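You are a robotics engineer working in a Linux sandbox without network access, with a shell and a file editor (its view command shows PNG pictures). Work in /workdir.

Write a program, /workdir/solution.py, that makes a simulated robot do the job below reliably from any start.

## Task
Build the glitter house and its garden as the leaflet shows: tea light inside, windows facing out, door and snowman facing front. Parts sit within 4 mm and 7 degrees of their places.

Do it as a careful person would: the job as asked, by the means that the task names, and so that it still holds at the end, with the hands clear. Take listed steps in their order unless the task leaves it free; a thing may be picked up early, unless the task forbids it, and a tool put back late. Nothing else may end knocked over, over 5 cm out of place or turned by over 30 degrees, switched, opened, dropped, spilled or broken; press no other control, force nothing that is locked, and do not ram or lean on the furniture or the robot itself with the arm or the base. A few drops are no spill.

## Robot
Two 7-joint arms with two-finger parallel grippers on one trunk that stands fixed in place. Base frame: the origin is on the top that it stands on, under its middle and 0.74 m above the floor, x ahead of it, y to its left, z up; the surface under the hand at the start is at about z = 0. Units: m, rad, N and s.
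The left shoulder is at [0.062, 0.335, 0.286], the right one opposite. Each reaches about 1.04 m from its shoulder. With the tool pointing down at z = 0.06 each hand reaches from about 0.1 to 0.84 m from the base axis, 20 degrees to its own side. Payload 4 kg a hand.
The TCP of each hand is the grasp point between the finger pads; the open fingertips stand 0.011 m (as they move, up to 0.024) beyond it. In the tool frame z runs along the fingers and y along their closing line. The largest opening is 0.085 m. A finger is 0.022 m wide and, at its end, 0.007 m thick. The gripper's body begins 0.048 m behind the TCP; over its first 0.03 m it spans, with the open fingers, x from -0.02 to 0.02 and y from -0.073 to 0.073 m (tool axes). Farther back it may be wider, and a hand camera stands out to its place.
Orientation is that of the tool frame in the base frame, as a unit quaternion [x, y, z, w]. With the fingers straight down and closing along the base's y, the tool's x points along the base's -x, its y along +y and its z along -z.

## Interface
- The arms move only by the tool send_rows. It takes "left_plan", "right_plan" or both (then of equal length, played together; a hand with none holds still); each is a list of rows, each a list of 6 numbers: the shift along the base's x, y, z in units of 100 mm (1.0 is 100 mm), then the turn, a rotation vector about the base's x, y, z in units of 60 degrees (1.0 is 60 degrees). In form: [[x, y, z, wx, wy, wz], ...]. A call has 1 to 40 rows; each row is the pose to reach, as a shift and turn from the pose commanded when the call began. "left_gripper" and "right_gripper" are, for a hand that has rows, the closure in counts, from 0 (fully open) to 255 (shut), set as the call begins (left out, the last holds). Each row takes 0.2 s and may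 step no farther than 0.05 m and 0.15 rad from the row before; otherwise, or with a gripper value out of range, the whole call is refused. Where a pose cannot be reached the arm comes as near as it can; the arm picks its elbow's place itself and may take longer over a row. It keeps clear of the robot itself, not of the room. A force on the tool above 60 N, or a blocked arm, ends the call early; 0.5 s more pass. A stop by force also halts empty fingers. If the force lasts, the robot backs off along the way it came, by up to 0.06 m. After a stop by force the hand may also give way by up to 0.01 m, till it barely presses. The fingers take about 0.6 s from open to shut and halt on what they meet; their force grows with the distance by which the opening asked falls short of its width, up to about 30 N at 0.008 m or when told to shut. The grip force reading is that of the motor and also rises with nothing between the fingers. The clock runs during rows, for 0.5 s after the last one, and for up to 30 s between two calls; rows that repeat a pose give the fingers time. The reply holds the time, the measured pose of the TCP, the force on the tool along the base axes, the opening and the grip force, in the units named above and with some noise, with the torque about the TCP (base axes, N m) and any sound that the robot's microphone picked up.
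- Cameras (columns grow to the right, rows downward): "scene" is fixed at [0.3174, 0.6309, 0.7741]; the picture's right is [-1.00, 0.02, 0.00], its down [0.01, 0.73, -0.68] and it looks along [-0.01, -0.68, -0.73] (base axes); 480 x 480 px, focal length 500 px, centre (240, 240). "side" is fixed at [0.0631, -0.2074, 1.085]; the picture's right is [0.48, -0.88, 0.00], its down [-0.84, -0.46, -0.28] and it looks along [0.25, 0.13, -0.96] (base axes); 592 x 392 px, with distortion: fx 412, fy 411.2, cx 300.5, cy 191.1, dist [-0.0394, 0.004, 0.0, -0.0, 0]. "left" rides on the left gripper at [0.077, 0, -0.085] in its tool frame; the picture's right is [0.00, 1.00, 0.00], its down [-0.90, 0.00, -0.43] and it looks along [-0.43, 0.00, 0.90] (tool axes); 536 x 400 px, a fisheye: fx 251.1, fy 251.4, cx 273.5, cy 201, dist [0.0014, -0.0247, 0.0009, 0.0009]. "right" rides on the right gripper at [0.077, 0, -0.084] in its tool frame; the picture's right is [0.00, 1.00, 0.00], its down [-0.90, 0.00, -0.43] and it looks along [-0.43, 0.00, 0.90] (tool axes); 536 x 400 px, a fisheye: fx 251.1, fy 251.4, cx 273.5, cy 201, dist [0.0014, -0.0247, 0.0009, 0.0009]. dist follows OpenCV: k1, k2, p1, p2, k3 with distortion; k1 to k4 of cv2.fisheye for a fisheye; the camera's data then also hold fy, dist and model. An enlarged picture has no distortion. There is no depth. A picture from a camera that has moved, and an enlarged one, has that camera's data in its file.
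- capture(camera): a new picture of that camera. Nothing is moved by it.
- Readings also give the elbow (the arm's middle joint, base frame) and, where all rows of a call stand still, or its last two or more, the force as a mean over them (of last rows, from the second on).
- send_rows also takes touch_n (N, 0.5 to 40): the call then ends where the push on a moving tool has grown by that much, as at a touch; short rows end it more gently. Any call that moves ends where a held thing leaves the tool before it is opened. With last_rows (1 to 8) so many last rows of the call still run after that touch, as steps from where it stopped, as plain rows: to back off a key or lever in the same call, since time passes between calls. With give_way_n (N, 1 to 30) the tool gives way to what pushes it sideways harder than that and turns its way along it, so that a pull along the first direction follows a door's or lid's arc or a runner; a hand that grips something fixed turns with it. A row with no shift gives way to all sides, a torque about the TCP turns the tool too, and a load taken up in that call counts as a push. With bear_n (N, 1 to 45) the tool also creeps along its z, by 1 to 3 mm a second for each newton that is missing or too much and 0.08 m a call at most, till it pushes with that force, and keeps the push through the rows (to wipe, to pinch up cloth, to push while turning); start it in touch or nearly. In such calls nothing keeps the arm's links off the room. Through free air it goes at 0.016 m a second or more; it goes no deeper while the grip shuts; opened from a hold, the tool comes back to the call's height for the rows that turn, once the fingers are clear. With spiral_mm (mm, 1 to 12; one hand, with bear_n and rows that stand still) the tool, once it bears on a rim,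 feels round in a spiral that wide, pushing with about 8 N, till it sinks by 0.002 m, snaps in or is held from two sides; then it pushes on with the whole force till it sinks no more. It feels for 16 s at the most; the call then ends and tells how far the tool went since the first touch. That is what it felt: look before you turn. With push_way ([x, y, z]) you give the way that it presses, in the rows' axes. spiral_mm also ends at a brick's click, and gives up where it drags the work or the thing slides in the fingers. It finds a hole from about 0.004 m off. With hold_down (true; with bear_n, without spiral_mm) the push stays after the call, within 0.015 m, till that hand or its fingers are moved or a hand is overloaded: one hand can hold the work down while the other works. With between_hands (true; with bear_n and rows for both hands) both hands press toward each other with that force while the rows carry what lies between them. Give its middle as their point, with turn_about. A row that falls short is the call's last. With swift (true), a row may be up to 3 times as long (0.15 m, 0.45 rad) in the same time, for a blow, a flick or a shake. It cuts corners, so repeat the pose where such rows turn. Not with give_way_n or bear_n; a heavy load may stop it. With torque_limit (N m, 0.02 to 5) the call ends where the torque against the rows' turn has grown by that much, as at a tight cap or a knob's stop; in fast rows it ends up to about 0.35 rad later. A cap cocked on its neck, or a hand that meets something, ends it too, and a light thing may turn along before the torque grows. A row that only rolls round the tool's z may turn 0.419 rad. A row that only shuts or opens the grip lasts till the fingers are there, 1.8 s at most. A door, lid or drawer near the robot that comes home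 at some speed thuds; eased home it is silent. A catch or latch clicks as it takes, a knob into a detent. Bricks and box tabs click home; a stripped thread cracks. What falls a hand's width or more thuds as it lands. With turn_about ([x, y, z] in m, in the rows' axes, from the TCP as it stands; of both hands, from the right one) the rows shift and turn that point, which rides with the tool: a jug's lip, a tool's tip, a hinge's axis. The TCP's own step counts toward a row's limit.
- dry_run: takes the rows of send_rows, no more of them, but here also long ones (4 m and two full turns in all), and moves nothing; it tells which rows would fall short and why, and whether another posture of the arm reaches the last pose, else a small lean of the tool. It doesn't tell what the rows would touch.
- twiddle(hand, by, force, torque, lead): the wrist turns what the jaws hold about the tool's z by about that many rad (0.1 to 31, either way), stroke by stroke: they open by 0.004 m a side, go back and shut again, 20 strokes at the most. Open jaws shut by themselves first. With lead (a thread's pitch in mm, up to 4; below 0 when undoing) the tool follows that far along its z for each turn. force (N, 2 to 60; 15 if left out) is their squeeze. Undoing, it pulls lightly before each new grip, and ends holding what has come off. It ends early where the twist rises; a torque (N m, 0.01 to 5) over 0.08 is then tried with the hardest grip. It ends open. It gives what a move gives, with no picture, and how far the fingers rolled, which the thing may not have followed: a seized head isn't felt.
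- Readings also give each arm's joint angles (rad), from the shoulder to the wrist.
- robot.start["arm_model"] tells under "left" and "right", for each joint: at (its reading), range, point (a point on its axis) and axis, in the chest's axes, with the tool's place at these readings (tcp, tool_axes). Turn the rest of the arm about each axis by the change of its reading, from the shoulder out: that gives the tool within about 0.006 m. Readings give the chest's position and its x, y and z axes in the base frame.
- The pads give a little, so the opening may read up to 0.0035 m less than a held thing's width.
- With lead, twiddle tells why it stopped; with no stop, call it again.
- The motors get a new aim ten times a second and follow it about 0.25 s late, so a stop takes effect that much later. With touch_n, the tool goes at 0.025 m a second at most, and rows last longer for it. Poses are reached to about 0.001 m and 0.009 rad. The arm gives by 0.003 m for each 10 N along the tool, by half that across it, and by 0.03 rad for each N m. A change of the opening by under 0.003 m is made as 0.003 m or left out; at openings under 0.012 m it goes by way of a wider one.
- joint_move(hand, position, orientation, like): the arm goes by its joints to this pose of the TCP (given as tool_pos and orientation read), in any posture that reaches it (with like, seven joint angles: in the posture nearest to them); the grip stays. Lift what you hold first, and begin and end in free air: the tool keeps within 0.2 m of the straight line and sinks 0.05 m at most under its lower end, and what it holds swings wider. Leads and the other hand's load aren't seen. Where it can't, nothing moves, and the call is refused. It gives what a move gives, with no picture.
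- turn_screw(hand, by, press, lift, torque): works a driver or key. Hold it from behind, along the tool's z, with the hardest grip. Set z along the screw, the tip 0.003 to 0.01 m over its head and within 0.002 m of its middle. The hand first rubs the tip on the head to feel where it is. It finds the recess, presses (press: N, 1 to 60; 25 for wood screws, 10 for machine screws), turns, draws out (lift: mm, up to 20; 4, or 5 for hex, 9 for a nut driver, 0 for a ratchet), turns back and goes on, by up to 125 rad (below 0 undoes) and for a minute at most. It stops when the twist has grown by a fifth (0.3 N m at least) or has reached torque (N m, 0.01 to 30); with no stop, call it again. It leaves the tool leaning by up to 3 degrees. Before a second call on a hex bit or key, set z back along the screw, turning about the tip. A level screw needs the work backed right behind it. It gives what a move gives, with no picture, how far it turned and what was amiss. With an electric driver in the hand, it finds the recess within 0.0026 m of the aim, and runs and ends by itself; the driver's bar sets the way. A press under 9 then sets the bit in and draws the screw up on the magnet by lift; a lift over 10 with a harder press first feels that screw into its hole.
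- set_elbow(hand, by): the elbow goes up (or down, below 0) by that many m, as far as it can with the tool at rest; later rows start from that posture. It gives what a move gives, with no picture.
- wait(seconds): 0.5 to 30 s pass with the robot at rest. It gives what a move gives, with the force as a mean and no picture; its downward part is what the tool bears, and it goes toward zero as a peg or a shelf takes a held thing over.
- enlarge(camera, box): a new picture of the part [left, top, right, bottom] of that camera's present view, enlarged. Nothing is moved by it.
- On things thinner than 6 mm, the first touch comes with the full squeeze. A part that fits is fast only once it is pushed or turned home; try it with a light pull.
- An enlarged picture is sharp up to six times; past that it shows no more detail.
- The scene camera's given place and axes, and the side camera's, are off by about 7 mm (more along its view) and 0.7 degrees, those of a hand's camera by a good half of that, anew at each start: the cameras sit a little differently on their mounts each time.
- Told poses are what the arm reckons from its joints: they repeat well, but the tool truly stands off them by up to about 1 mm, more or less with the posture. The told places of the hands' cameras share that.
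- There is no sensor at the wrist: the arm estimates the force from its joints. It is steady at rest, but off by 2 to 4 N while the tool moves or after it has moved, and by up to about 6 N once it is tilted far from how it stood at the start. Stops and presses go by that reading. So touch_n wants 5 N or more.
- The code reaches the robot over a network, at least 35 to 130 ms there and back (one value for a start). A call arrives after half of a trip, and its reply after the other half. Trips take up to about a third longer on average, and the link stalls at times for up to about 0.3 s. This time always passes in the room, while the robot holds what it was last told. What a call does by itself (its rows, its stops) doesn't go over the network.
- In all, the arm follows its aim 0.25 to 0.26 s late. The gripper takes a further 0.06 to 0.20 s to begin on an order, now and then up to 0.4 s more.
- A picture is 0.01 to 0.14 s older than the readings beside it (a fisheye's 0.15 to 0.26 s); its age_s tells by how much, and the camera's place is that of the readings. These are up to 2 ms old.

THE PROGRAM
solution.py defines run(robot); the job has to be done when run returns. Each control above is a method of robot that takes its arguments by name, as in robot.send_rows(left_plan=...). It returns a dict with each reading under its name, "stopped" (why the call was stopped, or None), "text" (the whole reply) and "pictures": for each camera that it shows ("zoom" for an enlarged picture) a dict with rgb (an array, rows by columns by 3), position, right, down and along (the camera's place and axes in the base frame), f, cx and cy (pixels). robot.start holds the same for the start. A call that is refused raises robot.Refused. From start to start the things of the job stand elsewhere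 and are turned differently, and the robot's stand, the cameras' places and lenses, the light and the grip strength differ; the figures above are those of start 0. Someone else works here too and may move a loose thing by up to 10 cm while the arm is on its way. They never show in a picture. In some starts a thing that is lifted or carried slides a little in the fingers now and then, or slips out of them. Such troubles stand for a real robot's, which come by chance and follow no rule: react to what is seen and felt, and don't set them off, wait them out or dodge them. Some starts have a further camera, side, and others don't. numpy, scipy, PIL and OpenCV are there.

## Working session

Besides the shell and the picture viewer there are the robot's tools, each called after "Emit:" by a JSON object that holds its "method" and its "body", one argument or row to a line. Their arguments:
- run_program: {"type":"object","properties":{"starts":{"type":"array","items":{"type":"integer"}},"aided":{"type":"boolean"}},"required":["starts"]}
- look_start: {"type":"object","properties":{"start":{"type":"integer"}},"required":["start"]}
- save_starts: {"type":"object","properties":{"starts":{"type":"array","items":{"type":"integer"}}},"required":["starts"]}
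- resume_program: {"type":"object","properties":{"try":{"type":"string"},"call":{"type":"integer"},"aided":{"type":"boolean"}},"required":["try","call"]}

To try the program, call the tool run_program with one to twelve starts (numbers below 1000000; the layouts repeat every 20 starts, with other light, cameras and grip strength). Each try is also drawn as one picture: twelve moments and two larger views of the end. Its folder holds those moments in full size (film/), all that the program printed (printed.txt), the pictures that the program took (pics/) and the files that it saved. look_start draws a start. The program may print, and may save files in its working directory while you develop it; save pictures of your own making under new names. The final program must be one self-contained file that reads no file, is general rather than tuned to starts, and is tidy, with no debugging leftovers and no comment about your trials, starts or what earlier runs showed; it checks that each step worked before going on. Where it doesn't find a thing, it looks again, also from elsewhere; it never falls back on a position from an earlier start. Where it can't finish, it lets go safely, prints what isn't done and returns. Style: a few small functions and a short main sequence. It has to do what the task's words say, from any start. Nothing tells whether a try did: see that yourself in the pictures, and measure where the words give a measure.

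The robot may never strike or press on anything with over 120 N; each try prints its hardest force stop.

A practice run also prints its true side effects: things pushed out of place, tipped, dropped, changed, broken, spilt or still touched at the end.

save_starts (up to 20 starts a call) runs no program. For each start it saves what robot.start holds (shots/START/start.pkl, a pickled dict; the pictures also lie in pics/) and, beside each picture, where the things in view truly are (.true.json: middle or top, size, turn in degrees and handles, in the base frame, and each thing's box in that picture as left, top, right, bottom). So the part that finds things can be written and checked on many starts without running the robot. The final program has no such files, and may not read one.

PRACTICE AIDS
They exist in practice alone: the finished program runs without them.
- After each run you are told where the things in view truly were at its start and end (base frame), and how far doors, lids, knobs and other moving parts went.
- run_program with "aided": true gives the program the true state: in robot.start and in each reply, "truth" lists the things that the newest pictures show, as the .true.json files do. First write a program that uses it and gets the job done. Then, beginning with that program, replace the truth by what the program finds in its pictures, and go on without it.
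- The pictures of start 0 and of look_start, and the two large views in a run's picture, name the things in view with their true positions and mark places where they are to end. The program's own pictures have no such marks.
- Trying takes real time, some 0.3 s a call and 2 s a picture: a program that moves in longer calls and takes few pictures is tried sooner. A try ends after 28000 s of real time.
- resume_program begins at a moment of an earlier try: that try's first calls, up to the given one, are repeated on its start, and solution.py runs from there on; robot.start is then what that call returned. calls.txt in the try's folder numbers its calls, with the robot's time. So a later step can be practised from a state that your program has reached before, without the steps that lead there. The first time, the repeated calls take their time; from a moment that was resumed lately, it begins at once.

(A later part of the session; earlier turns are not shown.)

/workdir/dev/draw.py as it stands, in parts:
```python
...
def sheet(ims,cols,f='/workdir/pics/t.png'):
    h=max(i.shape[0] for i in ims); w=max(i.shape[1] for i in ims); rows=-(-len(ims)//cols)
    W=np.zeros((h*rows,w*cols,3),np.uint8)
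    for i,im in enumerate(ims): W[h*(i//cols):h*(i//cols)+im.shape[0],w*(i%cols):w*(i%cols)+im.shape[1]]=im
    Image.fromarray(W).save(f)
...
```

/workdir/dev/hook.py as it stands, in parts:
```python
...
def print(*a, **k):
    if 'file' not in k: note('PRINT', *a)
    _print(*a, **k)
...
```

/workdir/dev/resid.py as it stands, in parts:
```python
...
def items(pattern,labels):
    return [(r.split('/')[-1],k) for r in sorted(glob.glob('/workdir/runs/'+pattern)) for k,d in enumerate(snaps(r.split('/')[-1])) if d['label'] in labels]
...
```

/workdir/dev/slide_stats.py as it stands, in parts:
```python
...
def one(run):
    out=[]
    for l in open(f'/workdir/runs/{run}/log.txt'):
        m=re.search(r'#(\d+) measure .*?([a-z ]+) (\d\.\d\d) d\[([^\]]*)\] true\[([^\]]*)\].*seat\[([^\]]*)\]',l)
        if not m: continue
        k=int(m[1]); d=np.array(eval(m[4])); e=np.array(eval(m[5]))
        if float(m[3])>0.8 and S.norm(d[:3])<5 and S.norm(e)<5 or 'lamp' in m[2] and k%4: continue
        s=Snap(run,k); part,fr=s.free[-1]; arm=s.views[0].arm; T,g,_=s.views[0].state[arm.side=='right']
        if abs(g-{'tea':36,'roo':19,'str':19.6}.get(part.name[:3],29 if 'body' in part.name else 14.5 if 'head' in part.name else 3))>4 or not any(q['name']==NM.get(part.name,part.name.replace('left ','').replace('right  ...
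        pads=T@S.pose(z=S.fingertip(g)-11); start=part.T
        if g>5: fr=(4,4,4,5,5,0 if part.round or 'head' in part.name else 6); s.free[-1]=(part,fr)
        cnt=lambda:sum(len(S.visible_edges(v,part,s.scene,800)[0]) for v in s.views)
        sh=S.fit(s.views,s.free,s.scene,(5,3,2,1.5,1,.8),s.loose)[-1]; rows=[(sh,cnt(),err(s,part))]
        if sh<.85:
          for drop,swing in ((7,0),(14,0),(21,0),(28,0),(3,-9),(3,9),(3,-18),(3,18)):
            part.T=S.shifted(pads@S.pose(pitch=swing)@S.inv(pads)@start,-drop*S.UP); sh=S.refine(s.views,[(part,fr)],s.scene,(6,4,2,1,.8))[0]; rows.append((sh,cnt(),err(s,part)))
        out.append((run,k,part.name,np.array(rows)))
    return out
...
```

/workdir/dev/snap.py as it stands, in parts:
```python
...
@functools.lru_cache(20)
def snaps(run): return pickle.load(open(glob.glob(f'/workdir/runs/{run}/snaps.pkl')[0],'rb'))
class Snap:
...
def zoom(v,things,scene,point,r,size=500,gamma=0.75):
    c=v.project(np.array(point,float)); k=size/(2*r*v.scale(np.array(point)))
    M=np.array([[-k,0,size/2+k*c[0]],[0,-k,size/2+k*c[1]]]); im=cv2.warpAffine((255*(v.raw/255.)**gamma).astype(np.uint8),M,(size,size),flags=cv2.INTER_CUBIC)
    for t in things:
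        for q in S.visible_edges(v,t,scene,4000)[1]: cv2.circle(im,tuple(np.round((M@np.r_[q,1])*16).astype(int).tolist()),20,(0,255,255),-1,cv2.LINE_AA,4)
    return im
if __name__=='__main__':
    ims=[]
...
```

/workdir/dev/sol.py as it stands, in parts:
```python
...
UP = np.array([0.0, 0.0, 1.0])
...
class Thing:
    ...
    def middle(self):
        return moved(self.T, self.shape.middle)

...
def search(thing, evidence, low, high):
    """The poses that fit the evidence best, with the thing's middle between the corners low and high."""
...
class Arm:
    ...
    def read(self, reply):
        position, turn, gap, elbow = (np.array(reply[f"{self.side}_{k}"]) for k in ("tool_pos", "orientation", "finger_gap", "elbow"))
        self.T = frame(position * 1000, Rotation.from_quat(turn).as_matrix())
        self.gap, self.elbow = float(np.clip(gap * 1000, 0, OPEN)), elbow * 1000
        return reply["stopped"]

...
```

Emit:
{"method": "run_program", "body": {
  "starts": [80,92,96,87,102,106,109,113],
  "aided": true
}}

```text
start 80: the program ran to its end; ended at 1779 s after 959 calls; force stops 0; side effects: none; picture: runs/026_start80/film.png
truly, at the start (base frame, m): snowy base middle [0.369, -0.046, 0.013], turned -99.0 degrees; battery tea light middle [0.305, 0.155, 0.037], turned 0.0 degrees; door wall middle [0.365, 0.303, 0.066], turned -84.0 degrees; back wall middle [0.421, 0.309, 0.066], turned -84.0 degrees; side wall middle [0.381, 0.192, 0.042], turned -84.0 degrees; side wall middle [0.433, 0.198, 0.042], turned -84.0 degrees; house roof middle [0.394, -0.459, 0.049], turned 74.0 degrees; green tree half middle [0.234, -0.289, 0.057], turned -82.0 degrees; teal tree half middle [0.345, -0.274, 0.057], turned -82.0 degrees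; green tree half middle [0.29, -0.282, 0.057], turned -82.0 degrees; teal tree half middle [0.401, -0.267, 0.057], turned -82.0 degrees; picket fence middle [0.255, 0.291, 0.029], turned -84.0 degrees; picket fence middle [0.31, 0.297, 0.029], turned -84.0 degrees; snowman body middle [0.125, -0.416, 0.025], turned 94.0 degrees; snowman head middle [0.143, -0.38, 0.012], turned 93.0 degrees; street lamp middle [0.265, -0.442, 0.053], turned -82.0 degrees
truly, at the end (base frame, m): snowy base middle [0.369, -0.046, 0.013], turned -99.0 degrees; battery tea light middle [0.401, -0.052, 0.04], turned 11.0 degrees; door wall middle [0.306, 0.156, 0.024], turned -91.0 degrees; back wall middle [0.435, -0.057, 0.067], turned 81.0 degrees; side wall middle [0.408, -0.01, 0.043], turned 170.0 degrees; side wall middle [0.394, -0.093, 0.043], turned -9.0 degrees; house roof middle [0.394, -0.459, 0.049], turned 74.0 degrees; green tree half middle [0.425, 0.046, 0.058], turned -99.0 degrees; teal tree half middle [0.348, -0.015, 0.031], turned 50.0 degrees; green tree half middle [0.385, -0.157, 0.065], turned -99.0 degrees; teal tree half middle [0.401, -0.267, 0.057], turned -82.0 degrees; picket fence middle [0.288, -0.111, 0.03], turned -99.0 degrees; picket fence middle [0.3, 0.227, 0.028], turned -70.0 degrees; snowman body middle [0.351, 0.03, 0.034], turned -160.0 degrees; snowman head middle [0.352, 0.03, 0.064], turned -100.0 degrees; street lamp middle [0.331, -0.109, 0.054], turned -99.0 degrees
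back wall: the held thing left the tool
GAVE UP back wall : the back wall is nowhere to be seen
door wall: the held thing left the tool
GAVE UP door wall : the door wall is nowhere to be seen
right green tree half: the held thing left the tool
GAVE UP right green tree half : the right green tree half is nowhere to be seen
left teal tree half: the held thing left the tool
GAVE UP left teal tree half : there is no way to grip the left teal tree half
snowman body: the held thing left the tool
left fence: the held thing left the tool
GAVE UP left fence : the left fence is nowhere to be seen
right fence: the held thing left the tool

start 92: the program ran to its end; ended at 1736 s after 968 calls; force stops 0; side effects: none; picture: runs/026_start92/film.png
truly, at the start (base frame, m): snowy base middle [0.332, -0.004, 0.013], turned -104.0 degrees; battery tea light middle [0.271, 0.197, 0.037], turned 27.0 degrees; door wall middle [0.374, 0.345, 0.066], turned -90.0 degrees; back wall middle [0.43, 0.345, 0.066], turned -90.0 degrees; side wall middle [0.378, 0.233, 0.042], turned -90.0 degrees; side wall middle [0.43, 0.233, 0.042], turned -90.0 degrees; house roof middle [0.43, -0.344, 0.059], turned 136.0 degrees; green tree half middle [0.253, -0.227, 0.057], turned -90.0 degrees; teal tree half middle [0.365, -0.227, 0.057], turned -90.0 degrees; green tree half middle [0.309, -0.227, 0.057], turned -90.0 degrees; teal tree half middle [0.421, -0.227, 0.057], turned -90.0 degrees; picket fence middle [0.263, 0.345, 0.029], turned -90.0 degrees; picket fence middle [0.318, 0.345, 0.029], turned -90.0 degrees; snowman body middle [0.138, -0.342, 0.025], turned -10.0 degrees; snowman head middle [0.236, -0.313, 0.033], turned 88.0 degrees; street lamp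 middle [0.263, -0.383, 0.053], turned -90.0 degrees
truly, at the end (base frame, m): snowy base middle [0.332, -0.004, 0.013], turned -103.0 degrees; battery tea light middle [0.363, -0.012, 0.04], turned 90.0 degrees; door wall middle [0.327, -0.003, 0.067], turned -103.0 degrees; back wall middle [0.397, -0.019, 0.067], turned 77.0 degrees; side wall middle [0.373, 0.03, 0.043], turned 167.0 degrees; side wall middle [0.353, -0.053, 0.043], turned -13.0 degrees; house roof middle [0.363, -0.011, 0.115], turned -103.0 degrees; green tree half middle [0.455, 0.151, 0.012], turned 12.0 degrees; teal tree half middle [0.365, -0.227, 0.057], turned -90.0 degrees; green tree half middle [0.342, -0.109, 0.058], turned -104.0 degrees; teal tree half middle [0.342, -0.109, 0.058], turned 167.0 degrees; picket fence middle [0.246, -0.064, 0.03], turned -104.0 degrees; picket fence middle [0.282, 0.088, 0.03], turned -103.0 degrees; snowman body middle [0.32, 0.073, 0.034], turned 145.0 degrees; snowman head middle [0.32, 0.073, 0.064], turned -103.0 degrees; street lamp middle [0.289, -0.063, 0.054], turned -15.0 degrees
back wall: the held thing left the tool
door wall: the held thing left the tool
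right wall: the held thing left the tool
left green tree half: the held thing left the tool
GAVE UP left green tree half : there is no way to grip the left green tree half
right green tree half: the held thing left the tool
snowman head: the held thing left the tool
left fence: the held thing left the tool

start 96: the program ran to its end; ended at 2425 s after 1277 calls; force stops 0; side effects: none; picture: runs/026_start96/film.png
truly, at the start (base frame, m): snowy base middle [0.251, 0.078, 0.013], turned -93.0 degrees; battery tea light middle [0.155, 0.3, 0.037], turned -134.0 degrees; door wall middle [0.274, 0.445, 0.066], turned -90.0 degrees; back wall middle [0.33, 0.445, 0.066], turned -90.0 degrees; side wall middle [0.278, 0.333, 0.042], turned -90.0 degrees; side wall middle [0.33, 0.333, 0.042], turned -90.0 degrees; house roof middle [0.351, -0.276, 0.049], turned -32.0 degrees; green tree half middle [0.153, -0.127, 0.057], turned -90.0 degrees; teal tree half middle [0.265, -0.127, 0.057], turned -90.0 degrees; green tree half middle [0.209, -0.127, 0.057], turned -90.0 degrees; teal tree half middle [0.321, -0.127, 0.057], turned -90.0 degrees; picket fence middle [0.163, 0.445, 0.029], turned -90.0 degrees; picket fence middle [0.218, 0.445, 0.029], turned -90.0 degrees; snowman body middle [0.033, -0.251, 0.025], turned -125.0 degrees; snowman head middle [0.249, -0.348, 0.015], turned 20.0 degrees; street lamp middle [0.163, -0.283, 0.053], turned -90.0 degrees
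truly, at the end (base frame, m): snowy base middle [0.258, 0.085, 0.013], turned -93.0 degrees; battery tea light middle [0.29, 0.083, 0.04], turned -159.0 degrees; door wall middle [0.252, 0.085, 0.066], turned -93.0 degrees; back wall middle [0.385, 0.117, 0.026], turned -7.0 degrees; side wall middle [0.292, 0.126, 0.043], turned 177.0 degrees; side wall middle [0.322, 0.013, 0.023], turned -5.0 degrees; house roof middle [0.351, -0.276, 0.049], turned -32.0 degrees; green tree half middle [0.303, 0.183, 0.058], turned -93.0 degrees; teal tree half middle [0.302, 0.183, 0.058], turned -3.0 degrees; green tree half middle [0.337, -0.02, 0.026], turned -93.0 degrees; teal tree half middle [0.508, -0.378, 0.002], turned 96.0 degrees; picket fence middle [0.185, 0.009, 0.03], turned 87.0 degrees; picket fence middle [0.192, 0.165, 0.03], turned 87.0 degrees; snowman body middle [0.231, 0.158, 0.034], turned 148.0 degrees; snowman head middle [0.231, 0.158, 0.064], turned -93.0 degrees; street lamp middle [0.206, -0.104, 0.022], turned -125.0 degrees
back wall: the held thing left the tool
GAVE UP back wall : the back wall is nowhere to be seen
door wall: the held thing left the tool
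GAVE UP door wall : the door wall is nowhere to be seen
left wall: the held thing left the tool
right wall: the held thing left the tool
GAVE UP right wall : the right wall is nowhere to be seen
right teal tree half: the held thing left the tool
right teal tree half: it catches on its way in
GAVE UP right teal tree half : the right green tree half is nowhere to be seen
street lamp: the held thing left the tool
GAVE UP street lamp : the street lamp is nowhere to be seen
snowman body: the held thing left the tool
snowman head: the held thing left the tool
snowman head: the arm fell short
snowman head: the arm fell short
snowman head: the arm fell short
snowman head: the arm fell short
snowman head: the arm fell short
right fence: the held thing left the tool

start 87: the program ran to its end; ended at 1721 s after 922 calls; force stops 0; side effects: none; picture: runs/026_start87/film.png
truly, at the start (base frame, m): snowy base middle [0.309, 0.018, 0.013], turned -90.0 degrees; battery tea light middle [0.258, 0.213, 0.037], turned 19.0 degrees; door wall middle [0.367, 0.351, 0.066], turned -86.0 degrees; back wall middle [0.423, 0.355, 0.066], turned -86.0 degrees; side wall middle [0.378, 0.24, 0.042], turned -86.0 degrees; side wall middle [0.43, 0.243, 0.042], turned -86.0 degrees; house roof middle [0.404, -0.351, 0.059], turned -152.0 degrees; green tree half middle [0.253, -0.227, 0.057], turned -90.0 degrees; teal tree half middle [0.365, -0.227, 0.057], turned -90.0 degrees; green tree half middle [0.309, -0.227, 0.057], turned -90.0 degrees; teal tree half middle [0.421, -0.227, 0.057], turned -90.0 degrees; picket fence middle [0.256, 0.344, 0.029], turned -86.0 degrees; picket fence middle [0.311, 0.348, 0.029], turned -86.0 degrees; snowman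 body middle [0.285, -0.443, 0.025], turned 152.0 degrees; snowman head middle [0.178, -0.4, 0.015], turned 128.0 degrees; street lamp middle [0.263, -0.383, 0.053], turned -90.0 degrees
truly, at the end (base frame, m): snowy base middle [0.309, 0.018, 0.013], turned -90.0 degrees; battery tea light middle [0.341, 0.017, 0.04], turned -163.0 degrees; door wall middle [0.303, 0.018, 0.067], turned -90.0 degrees; back wall middle [0.373, 0.017, 0.067], turned 90.0 degrees; side wall middle [0.341, 0.06, 0.043], turned 180.0 degrees; side wall middle [0.341, -0.025, 0.043], turned 0.0 degrees; house roof middle [0.342, 0.017, 0.115], turned -90.0 degrees; green tree half middle [0.35, 0.117, 0.058], turned -90.0 degrees; teal tree half middle [0.349, 0.118, 0.058], turned 0.0 degrees; green tree half middle [0.343, -0.082, 0.058], turned -90.0 degrees; teal tree half middle [0.343, -0.082, 0.058], turned 180.0 degrees; picket fence middle [0.211, 0.058, 0.014], turned -90.0 degrees; picket fence middle [0.297, 0.295, 0.041], turned -87.0 degrees; snowman body middle [0.371, -0.472, 0.015], turned 117.0 degrees; snowman head middle [0.178, -0.4, 0.015], turned 128.0 degrees; street lamp middle [0.281, -0.05, 0.054], turned -1.0 degrees
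tea light: the held thing left the tool
door wall: the held thing left the tool
left wall: the held thing left the tool
roof: the held thing left the tool
right green tree half: the held thing left the tool
street lamp: the held thing left the tool
GAVE UP snowman body : there is no way to grip the snowman body
left fence: the held thing left the tool
GAVE UP left fence : the left fence is nowhere to be seen
right fence: the held thing left the tool
GAVE UP right fence : the right fence is nowhere to be seen

start 102: the program ran to its end; ended at 1517 s after 792 calls; force stops 0; side effects: none; picture: runs/026_start102/film.png
truly, at the start (base frame, m): snowy base middle [0.327, 0.003, 0.013], turned -79.0 degrees; battery tea light middle [0.231, 0.228, 0.037], turned 44.0 degrees; door wall middle [0.378, 0.347, 0.066], turned -98.0 degrees; back wall middle [0.433, 0.339, 0.066], turned -98.0 degrees; side wall middle [0.366, 0.235, 0.042], turned -98.0 degrees; side wall middle [0.417, 0.228, 0.042], turned -98.0 degrees; house roof middle [0.391, -0.422, 0.049], turned 148.0 degrees; green tree half middle [0.24, -0.23, 0.057], turned -90.0 degrees; teal tree half middle [0.352, -0.231, 0.057], turned -90.0 degrees; green tree half middle [0.296, -0.23, 0.057], turned -90.0 degrees; teal tree half middle [0.408, -0.231, 0.057], turned -90.0 degrees; picket fence middle [0.268, 0.363, 0.029], turned -98.0 degrees; picket fence middle [0.323, 0.355, 0.029], turned -98.0 degrees; snowman body middle [0.523, -0.25, 0.025], turned 102.0 degrees; snowman head middle [0.512, -0.312, 0.012], turned -81.0 degrees; street lamp middle [0.249, -0.386, 0.053], turned -90.0 degrees
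truly, at the end (base frame, m): snowy base middle [0.327, 0.003, 0.013], turned -79.0 degrees; battery tea light middle [0.359, 0.009, 0.04], turned -33.0 degrees; door wall middle [0.322, 0.002, 0.067], turned -79.0 degrees; back wall middle [0.477, 0.219, 0.069], turned -125.0 degrees; side wall middle [0.35, 0.051, 0.043], turned -169.0 degrees; side wall middle [0.413, 0.229, 0.042], turned -98.0 degrees; house roof middle [0.391, -0.422, 0.049], turned 148.0 degrees; green tree half middle [0.347, 0.109, 0.058], turned -79.0 degrees; teal tree half middle [0.347, 0.109, 0.058], turned 11.0 degrees; green tree half middle [0.38, -0.088, 0.058], turned -79.0 degrees; teal tree half middle [0.381, -0.088, 0.058], turned 11.0 degrees; picket fence middle [0.274, -0.087, 0.03], turned -79.0 degrees; picket fence middle [0.243, 0.066, 0.03], turned -79.0 degrees; snowman body middle [0.284, 0.068, 0.034], turned 2.0 degrees; snowman head middle [0.284, 0.068, 0.064], turned -83.0 degrees; street lamp middle [0.258, -0.43, 0.008], turned -164.0 degrees
tea light: the held thing left the tool
back wall: the held thing left the tool
GAVE UP back wall : there is no way to grip the back wall
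door wall: the held thing left the tool
GAVE UP right wall : there is no way to grip the right wall
left green tree half: stopped in row 8 (left hand): the held thing left the tool; the commanded pose is now the measured one
right teal tree half: the held thing left the tool
street lamp: the held thing left the tool
GAVE UP street lamp : there is no way to grip the street lamp
snowman body: the held thing left the tool
snowman head: the held thing left the tool
right fence: the held thing left the tool

start 106: the program ran to its end; ended at 1997 s after 1192 calls; force stops 0; side effects: none; picture: runs/026_start106/film.png
truly, at the start (base frame, m): snowy base middle [0.325, 0.008, 0.013], turned -91.0 degrees; battery tea light middle [0.26, 0.236, 0.037], turned -171.0 degrees; door wall middle [0.383, 0.338, 0.066], turned -92.0 degrees; back wall middle [0.439, 0.335, 0.066], turned -92.0 degrees; side wall middle [0.382, 0.226, 0.042], turned -92.0 degrees; side wall middle [0.434, 0.223, 0.042], turned -92.0 degrees; house roof middle [0.44, -0.347, 0.049], turned -151.0 degrees; green tree half middle [0.247, -0.227, 0.057], turned -90.0 degrees; teal tree half middle [0.359, -0.226, 0.057], turned -90.0 degrees; green tree half middle [0.303, -0.226, 0.057], turned -90.0 degrees; teal tree half middle [0.415, -0.226, 0.057], turned -90.0 degrees; picket fence middle [0.272, 0.342, 0.029], turned -92.0 degrees; picket fence middle [0.327, 0.34, 0.029], turned -92.0 degrees; snowman body middle [0.263, -0.452, 0.025], turned -135.0 degrees; snowman head middle [0.345, -0.168, 0.015], turned 124.0 degrees; street lamp middle [0.258, -0.382, 0.053], turned -90.0 degrees
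truly, at the end (base frame, m): snowy base middle [0.325, 0.008, 0.013], turned -91.0 degrees; battery tea light middle [0.357, 0.007, 0.04], turned 152.0 degrees; door wall middle [0.275, 0.082, 0.027], turned -103.0 degrees; back wall middle [0.391, 0.007, 0.067], turned 89.0 degrees; side wall middle [0.358, 0.049, 0.043], turned 180.0 degrees; side wall middle [0.356, -0.035, 0.043], turned -1.0 degrees; house roof middle [0.44, -0.347, 0.049], turned -151.0 degrees; green tree half middle [0.366, 0.108, 0.058], turned -90.0 degrees; teal tree half middle [0.366, 0.107, 0.058], turned 0.0 degrees; green tree half middle [0.358, -0.093, 0.058], turned -91.0 degrees; teal tree half middle [0.358, -0.093, 0.058], turned 0.0 degrees; picket fence middle [0.255, -0.069, 0.03], turned -91.0 degrees; picket fence middle [0.391, 0.225, 0.02], turned -12.0 degrees; snowman body middle [0.353, 0.072, 0.036], turned -144.0 degrees; snowman head middle [0.345, -0.168, 0.015], turned 124.0 degrees; street lamp middle [0.297, -0.06, 0.054], turned -90.0 degrees
back wall: the held thing left the tool
door wall: the held thing left the tool
GAVE UP door wall : the door wall is nowhere to be seen
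left wall: it catches on its way in
snowman body: stopped in row 4 (right hand): the held thing left the tool; the commanded pose is now the measured one
GAVE UP snowman body : the snowman body is nowhere to be seen
left fence: it catches on its way in
left fence: it catches on its way in
left fence: it catches on its way in
left fence: it catches on its way in
left fence: stopped in row 19 (left hand): the held thing left the tool; the commanded pose is now the measured one
GAVE UP left fence : the left fence is nowhere to be seen

start 109: the program ran to its end; ended at 1512 s after 832 calls; force stops 0; side effects: none; picture: runs/026_start109/film.png
truly, at the start (base frame, m): snowy base middle [0.309, -0.108, 0.013], turned -74.0 degrees; battery tea light middle [0.231, 0.115, 0.037], turned -104.0 degrees; door wall middle [0.372, 0.246, 0.066], turned -94.0 degrees; back wall middle [0.428, 0.242, 0.066], turned -94.0 degrees; side wall middle [0.367, 0.134, 0.042], turned -94.0 degrees; side wall middle [0.419, 0.13, 0.042], turned -94.0 degrees; house roof middle [0.457, -0.454, 0.049], turned -164.0 degrees; green tree half middle [0.253, -0.327, 0.057], turned -90.0 degrees; teal tree half middle [0.365, -0.327, 0.057], turned -90.0 degrees; green tree half middle [0.309, -0.327, 0.057], turned -90.0 degrees; teal tree half middle [0.421, -0.327, 0.057], turned -90.0 degrees; picket fence middle [0.261, 0.255, 0.029], turned -94.0 degrees; picket fence middle [0.316, 0.25, 0.029], turned -94.0 degrees; snowman body middle [0.181, -0.496, 0.025], turned 82.0 degrees; snowman head middle [0.468, -0.303, 0.015], turned 121.0 degrees; street lamp middle [0.263, -0.483, 0.053], turned -90.0 degrees
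truly, at the end (base frame, m): snowy base middle [0.309, -0.108, 0.013], turned -74.0 degrees; battery tea light middle [0.34, -0.099, 0.04], turned 143.0 degrees; door wall middle [0.306, 0.348, 0.008], turned 129.0 degrees; back wall middle [0.373, -0.09, 0.067], turned 106.0 degrees; side wall middle [0.328, -0.059, 0.043], turned -164.0 degrees; side wall middle [0.426, 0.049, 0.012], turned -47.0 degrees; house roof middle [0.457, -0.454, 0.049], turned -164.0 degrees; green tree half middle [0.32, -0.001, 0.058], turned -74.0 degrees; teal tree half middle [0.32, -0.001, 0.058], turned 16.0 degrees; green tree half middle [0.369, -0.195, 0.058], turned 106.0 degrees; teal tree half middle [0.37, -0.195, 0.058], turned 16.0 degrees; picket fence middle [0.263, -0.203, 0.03], turned 106.0 degrees; picket fence middle [0.337, 0.224, 0.02], turned -93.0 degrees; snowman body middle [0.26, -0.048, 0.034], turned -130.0 degrees; snowman head middle [0.34, -0.146, 0.036], turned -149.0 degrees; street lamp middle [0.301, -0.181, 0.054], turned -73.0 degrees
tea light: the held thing left the tool
back wall: the held thing left the tool
door wall: the held thing left the tool
GAVE UP door wall : the door wall is nowhere to be seen
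right wall: the held thing left the tool
GAVE UP right wall : there is no way to grip the right wall
right green tree half: the held thing left the tool
left teal tree half: the held thing left the tool
snowman head: the held thing left the tool
GAVE UP snowman head : there is no way to grip the snowman head
left fence: the held thing left the tool
GAVE UP left fence : the left fence is nowhere to be seen

start 113: the program ran to its end; ended at 1573 s after 843 calls; force stops 0; side effects: none; picture: runs/026_start113/film.png
truly, at the start (base frame, m): snowy base middle [0.309, -0.007, 0.013], turned -86.0 degrees; battery tea light middle [0.227, 0.21, 0.037], turned 138.0 degrees; door wall middle [0.324, 0.345, 0.066], turned -90.0 degrees; back wall middle [0.38, 0.345, 0.066], turned -90.0 degrees; side wall middle [0.328, 0.233, 0.042], turned -90.0 degrees; side wall middle [0.38, 0.233, 0.042], turned -90.0 degrees; house roof middle [0.332, -0.367, 0.059], turned 179.0 degrees; green tree half middle [0.196, -0.231, 0.057], turned -87.0 degrees; teal tree half middle [0.308, -0.225, 0.057], turned -87.0 degrees; green tree half middle [0.252, -0.228, 0.057], turned -87.0 degrees; teal tree half middle [0.363, -0.223, 0.057], turned -87.0 degrees; picket fence middle [0.213, 0.345, 0.029], turned -90.0 degrees; picket fence middle [0.268, 0.345, 0.029], turned -90.0 degrees; snowman body middle [0.17, -0.061, 0.025], turned -159.0 degrees; snowman head middle [0.244, -0.47, 0.015], turned 177.0 degrees; street lamp middle [0.213, -0.386, 0.053], turned -87.0 degrees
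truly, at the end (base frame, m): snowy base middle [0.309, -0.007, 0.013], turned -86.0 degrees; battery tea light middle [0.341, -0.005, 0.04], turned -56.0 degrees; door wall middle [0.303, -0.008, 0.067], turned -86.0 degrees; back wall middle [0.373, -0.003, 0.067], turned 94.0 degrees; side wall middle [0.338, 0.037, 0.043], turned -177.0 degrees; side wall middle [0.344, -0.048, 0.043], turned 4.0 degrees; house roof middle [0.342, -0.005, 0.115], turned -86.0 degrees; green tree half middle [0.343, 0.095, 0.058], turned -87.0 degrees; teal tree half middle [0.343, 0.095, 0.058], turned 4.0 degrees; green tree half middle [0.35, -0.105, 0.058], turned -86.0 degrees; teal tree half middle [0.35, -0.105, 0.058], turned 3.0 degrees; picket fence middle [0.244, -0.09, 0.03], turned -86.0 degrees; picket fence middle [0.234, 0.066, 0.03], turned -86.0 degrees; snowman body middle [0.275, 0.063, 0.034], turned -28.0 degrees; snowman head middle [0.274, 0.063, 0.064], turned -91.0 degrees; street lamp middle [0.286, -0.077, 0.054], turned -176.0 degrees
tea light: the held thing left the tool
back wall: the held thing left the tool
right green tree half: the held thing left the tool
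right teal tree half: the held thing left the tool
street lamp: the held thing left the tool
snowman head: the held thing left the tool
right fence: the held thing left the tool
```

```bash
cd /workdir/dev; export OMP_NUM_THREADS=1; cat > drops.py <<'EOF'
# the cases in which a part was looked for again: run, snap of the first search, part, outcome
import re,glob,pickle,numpy as np
from snap import *
NAMES={'tea light':'battery tea light','roof':'house roof','base':'snowy base','left wall':'side wall','right wall':'side wall','left fence':'picket fence','right fence':'picket fence'}
def cases(pattern='026_*'):
    out=[]
    for d in sorted(glob.glob('/workdir/runs/'+pattern)):
        run=d.split('/')[-1]; L=open(d+'/log.txt').read().split('\n')
        for i,l in enumerate(L):
            m=re.search(r'PRINT ([a-z ]+): .*left the tool',l)
            if not m: continue
            name=m.group(1); rest=L[i+1:]
            j=next((j for j,q in enumerate(rest) if f'install {name} DONE' in q or 'GAVE UP' in q or 'Stopped' in q),len(rest)-1)
            k=next((int(re.search(r'#(\d+)',q).group(1)) for q in rest[:j] if re.search(r'spot #\d+ '+name,q)),None)
            if k is not None: out.append((run,k,name,'ok' if 'DONE' in rest[j] else 'GRIP' if 'no way' in rest[j] else 'SEE'))
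    return out
def true_of(s,name):
    n=NAMES.get(name,name.replace('left ','').replace('right ','')); c=[q for q in s.d['truth'] if q['name']==n]
    twin=[t for m,t in s.by.items() if m!=name and NAMES.get(m,m.replace('left ','').replace('right ',''))==n]
    c=[q for q in c if not twin or S.norm(np.array(q['centre'])*1000-twin[0].middle())>6]
    return c[0] if c else None
if __name__=='__main__':
    C=cases(); ims=[]; import collections; print(collections.Counter(c[3] for c in C))
    for run,k,name,res in C:
        if res!=sys.argv[1]: continue
        s=Snap(run,k); q=true_of(s,name)
        print(run[9:],k,name,q and (np.round(np.array(q['centre'])*1000).tolist(),q['yaw'],q['tilt']),'from',s.by[name].middle().round())
        p=np.array(q['centre'])*1000 if q else s.by[name].middle()
        ims.append(zoom(s.views[-1],[],s.scene,p,85,300))
    sheet(ims,5)
EOF
python3 drops.py SEE
```

```text
Counter({'ok': 33, 'SEE': 16, 'GRIP': 6})
106 25 door wall ([275.0, 79.0, 27.0], -91.0, 82) from [333.  79.  20.]
106 109 snowman body ([348.0, 77.0, 36.0], -143.0, 80) from [296.  80.  20.]
106 199 left fence ([390.0, 225.0, 20.0], -12.0, 90) from [344. 217.  20.]
109 33 door wall ([305.0, 347.0, 8.0], 126.0, 98) from [361. 200.  20.]
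109 116 left fence ([308.0, 226.0, 41.0], -93.0, 0) from [308. 226.  20.]
80 19 back wall ([436.0, -57.0, 67.0], 81.0, 2) from [436. -56.  20.]
80 31 door wall ([304.0, 156.0, 24.0], -91.0, 82) from [365. 155.  20.]
80 63 right green tree half ([385.0, -158.0, 65.0], -99.0, 9) from [ 387. -149.   20.]
80 114 left fence ([299.0, 227.0, 28.0], -69.0, 79) from [312. 238.  20.]
87 126 left fence ([298.0, 295.0, 41.0], -87.0, 0) from [298. 295.  20.]
87 136 right fence ([211.0, 58.0, 14.0], -90.0, 123) from [243.  59.  20.]
96 17 back wall ([379.0, 113.0, 24.0], -7.0, 90) from [328. 188.  20.]
96 31 door wall ([247.0, 108.0, 78.0], -93.0, 19) from [248. 127.  20.]
96 49 right wall ([312.0, 3.0, 23.0], -7.0, 90) from [307.  45.  20.]
96 89 right teal tree half ([314.0, -109.0, 69.0], -74.0, 0) from [ 314. -109.   20.]
96 131 street lamp ([190.0, -169.0, 65.0], -91.0, 0) from [ 189. -169.   20.]
```

View /workdir/pics/t.png

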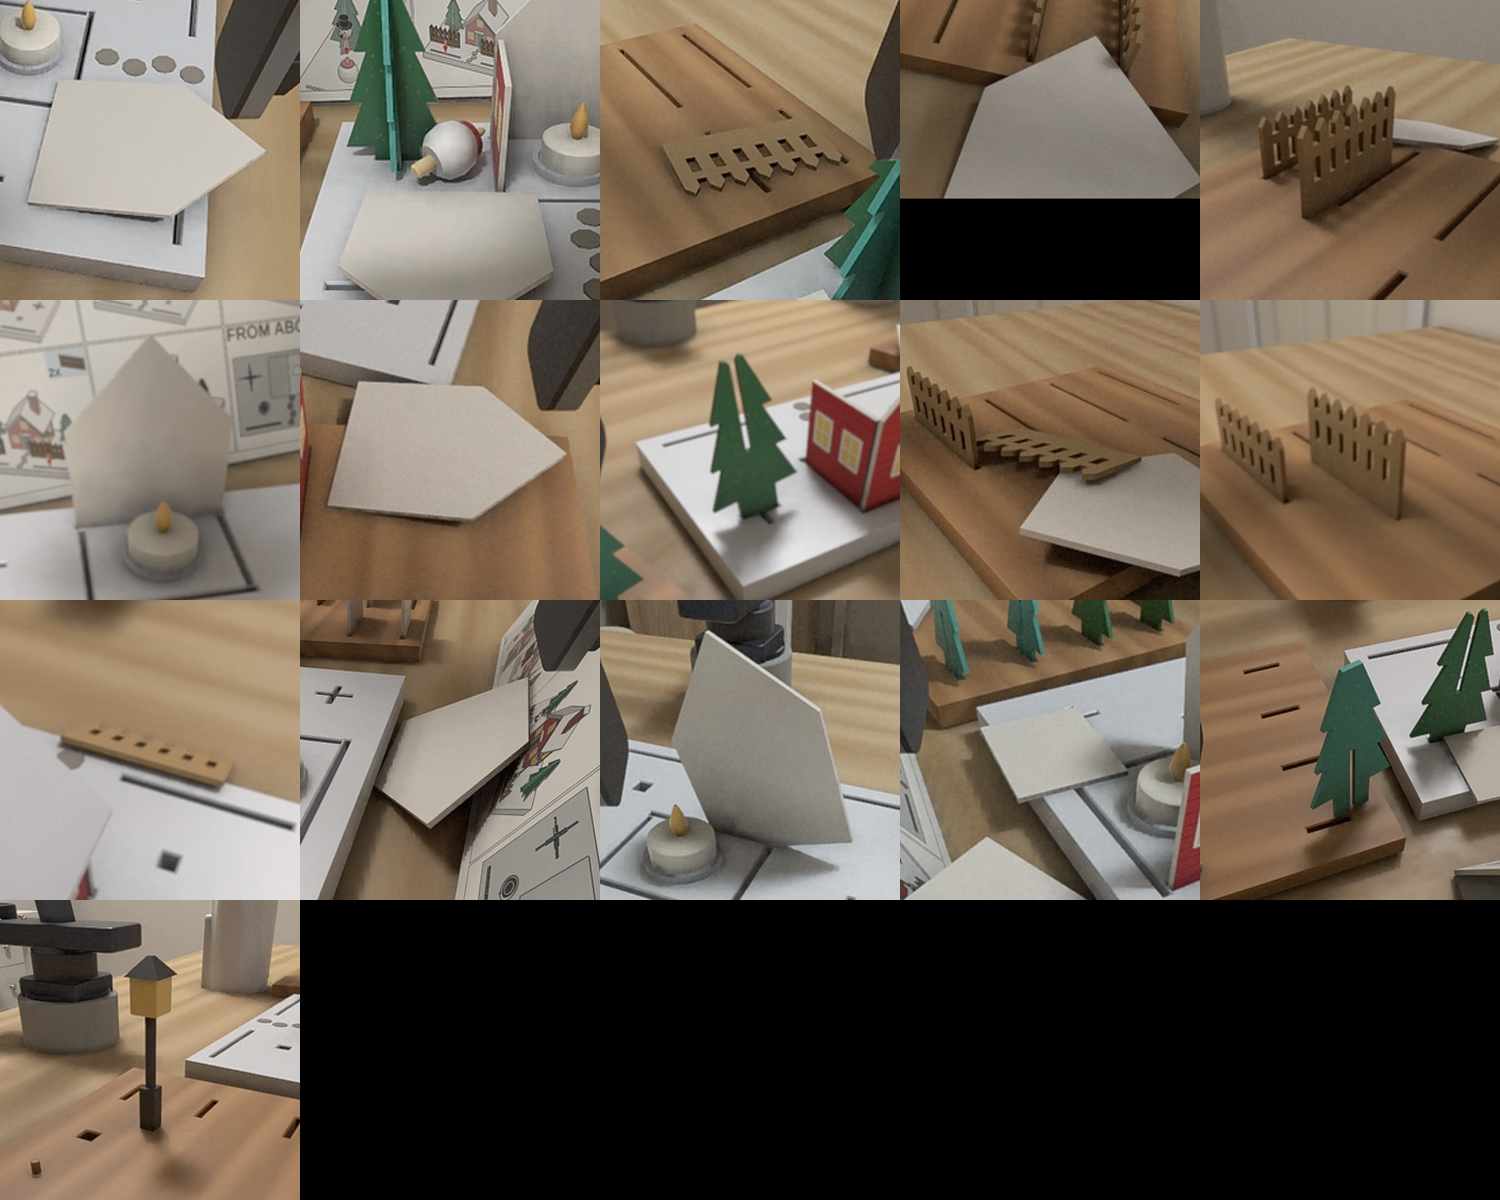

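```bash
cd /workdir; sed -n '75,182p' src/a_geometry.py; cat dev/ed.py
```

```text
def yaw_of(T):
    return np.degrees(np.arctan2(T[1, 0], T[0, 0]))


def box(xs, ys, zs):
    return np.array(list(itertools.product(xs, ys, zs)), float)


def plate(outline, ys=(-1.5, 1.5)):
    return np.array([(x, y, z) for x, z in outline for y in ys], float)


def lathe(profile, sides=18, at=(0, 0)):
    turns = np.arange(sides) * 2 * np.pi / sides
    return np.array([(at[0] + r * np.cos(t), at[1] + r * np.sin(t), z) for r, z in profile for t in turns])


def mirrored(points):
    return points * (-1, 1, 1)


def rod(a, b, radius):
    along = unit(np.subtract(b, a))
    side = unit(np.cross(along, (0.31, 0.83, 0.46)))
    ring = lathe([(radius, 0)], 10) @ np.array([side, np.cross(along, side), along])
    return np.vstack([ring + a, ring + b])


class Solid:
    """A convex body of one colour, as the planes of its faces."""

    def __init__(self, colour, corners):
        self.colour, self.corners, self.hull = colour, corners, ConvexHull(corners)
        _, first = np.unique(np.round(self.hull.equations, 4), axis=0, return_index=True)
        self.planes = self.hull.equations[first]
        self.middle = (corners.min(0) + corners.max(0)) / 2
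        self.radius = norm(corners - self.middle, axis=1).max()

    def distance(self, points):
        return (points @ self.planes[:, :3].T + self.planes[:, 3]).max(1)

    def pierce(self, origin, rays):
        """Where rays enter each plane and where they leave it."""
        slope = rays @ self.planes[:, :3].T + 1e-12
        reach = -(self.planes[:, :3] @ origin + self.planes[:, 3]) / slope
        return np.where(slope < 0, reach, -np.inf), np.where(slope > 0, reach, np.inf)

    def edge_points(self, spacing):
        """Rows of: point, direction, and the normals of the two faces that meet there."""
        rows, normals = [], self.hull.equations[:, :3]
        for i, corners in enumerate(self.hull.simplices):
            for k, j in enumerate(self.hull.neighbors[i]):
                a, b = self.corners[np.delete(corners, k)]
                if j > i and normals[i] @ normals[j] < 0.9999 and norm(b - a) > 0.5:
                    n = max(1, round(norm(b - a) / spacing))
                    rows += [[*(a + (b - a) * (s + 0.5) / n), *unit(b - a), *normals[i], *normals[j]] for s in range(n)]
        return np.array(rows)

    def face_points(self, spacing):
        """Rows of: point and normal, spread evenly over the surface."""
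        a, b, c = self.corners[self.hull.simplices].transpose(1, 0, 2)
        area = np.cumsum(norm(np.cross(b - a, c - a), axis=1) / 2)
        k = np.arange(max(1, round(area[-1] / spacing ** 2)))
        face = np.searchsorted(area, (k + 0.5) / len(k) * area[-1])
        u, v = np.sqrt(k * 0.7548777 % 1)[:, None], (k * 0.5698403 % 1)[:, None]
        return np.hstack([(1 - u) * a[face] + u * (1 - v) * b[face] + u * v * c[face], self.hull.equations[face, :3]])


class Shape:
    """Solids that make up one thing, less its hollows, with points on its outer faces and edges."""

    def __init__(self, pieces, spacing=None, hollows=()):
        self.solids, self.hollows = ([Solid(colour, corners) for colour, corners in group] for group in (pieces, hollows))
        self.corners = np.vstack([s.corners for s in self.solids])
        self.middle = (self.corners.min(0) + self.corners.max(0)) / 2
        self.radius = norm(self.corners - self.middle, axis=1).max()
        if spacing:
            faces = [self.outside(s.face_points(spacing), s, 0.01) for s in self.solids]
            self.faces, self.spacing = np.vstack(faces), spacing
            self.colours = np.concatenate([np.full(len(f), s.colour) for f, s in zip(faces, self.solids)])
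            self.edges = np.vstack([self.outside(s.edge_points(spacing / 2), s, -0.2) for s in self.solids])
            self.cloud = np.vstack([self.faces[:, :3], self.edges[::2, :3], self.corners])
            for hollow in self.hollows:
                rim = hollow.edge_points(spacing / 3)
                rim = rim[rim[:, 2] > hollow.corners[:, 2].max() - 0.01]
                walls = np.where(rim[:, 8:9] > 0.99, rim[:, 9:], rim[:, 6:9])
                self.edges = np.vstack([self.edges, np.column_stack([rim[:, :6], np.tile(UP, (len(rim), 1)), -walls])])
            self.outline = self.corners[ConvexHull(self.corners).vertices]

    def outside(self, rows, own, margin):
        for solid in self.solids:
            if solid is not own and len(rows):
                rows = rows[solid.distance(rows[:, :3]) > margin]
        return rows

    def distance(self, other, T, limit):
        """The distance, up to a limit, to another shape at the pose T."""
        middle, points = moved(T, other.middle), None
        if norm(middle - self.middle) < self.radius + other.radius + limit:
            for solid in self.solids:
                if solid.distance(middle[None])[0] < other.radius + limit:
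                    points = moved(T, other.cloud) if points is None else points
                    limit = min(limit, solid.distance(points).min())
        return limit


class Thing:
    """A shape at a pose, T. It moves along with its carrier."""
def sub(f,a,b,n=1):
    f=f if '/' in f else [p for p in __import__('glob').glob('/workdir/src/*.py') if p.split('/')[-1].startswith(f)][0]
    s=open(f).read(); assert a in s,(f,a); open(f,'w').write(s.replace(a,b) if n==0 else s.replace(a,b,n))
def between(f,a,b,new):
    f=f if '/' in f else [p for p in __import__('glob').glob('/workdir/src/*.py') if p.split('/')[-1].startswith(f)][0]
    s=open(f).read(); i=s.index(a); j=s.index(b,i+1) if b else len(s); open(f,'w').write(s[:i]+new+s[j:])
```

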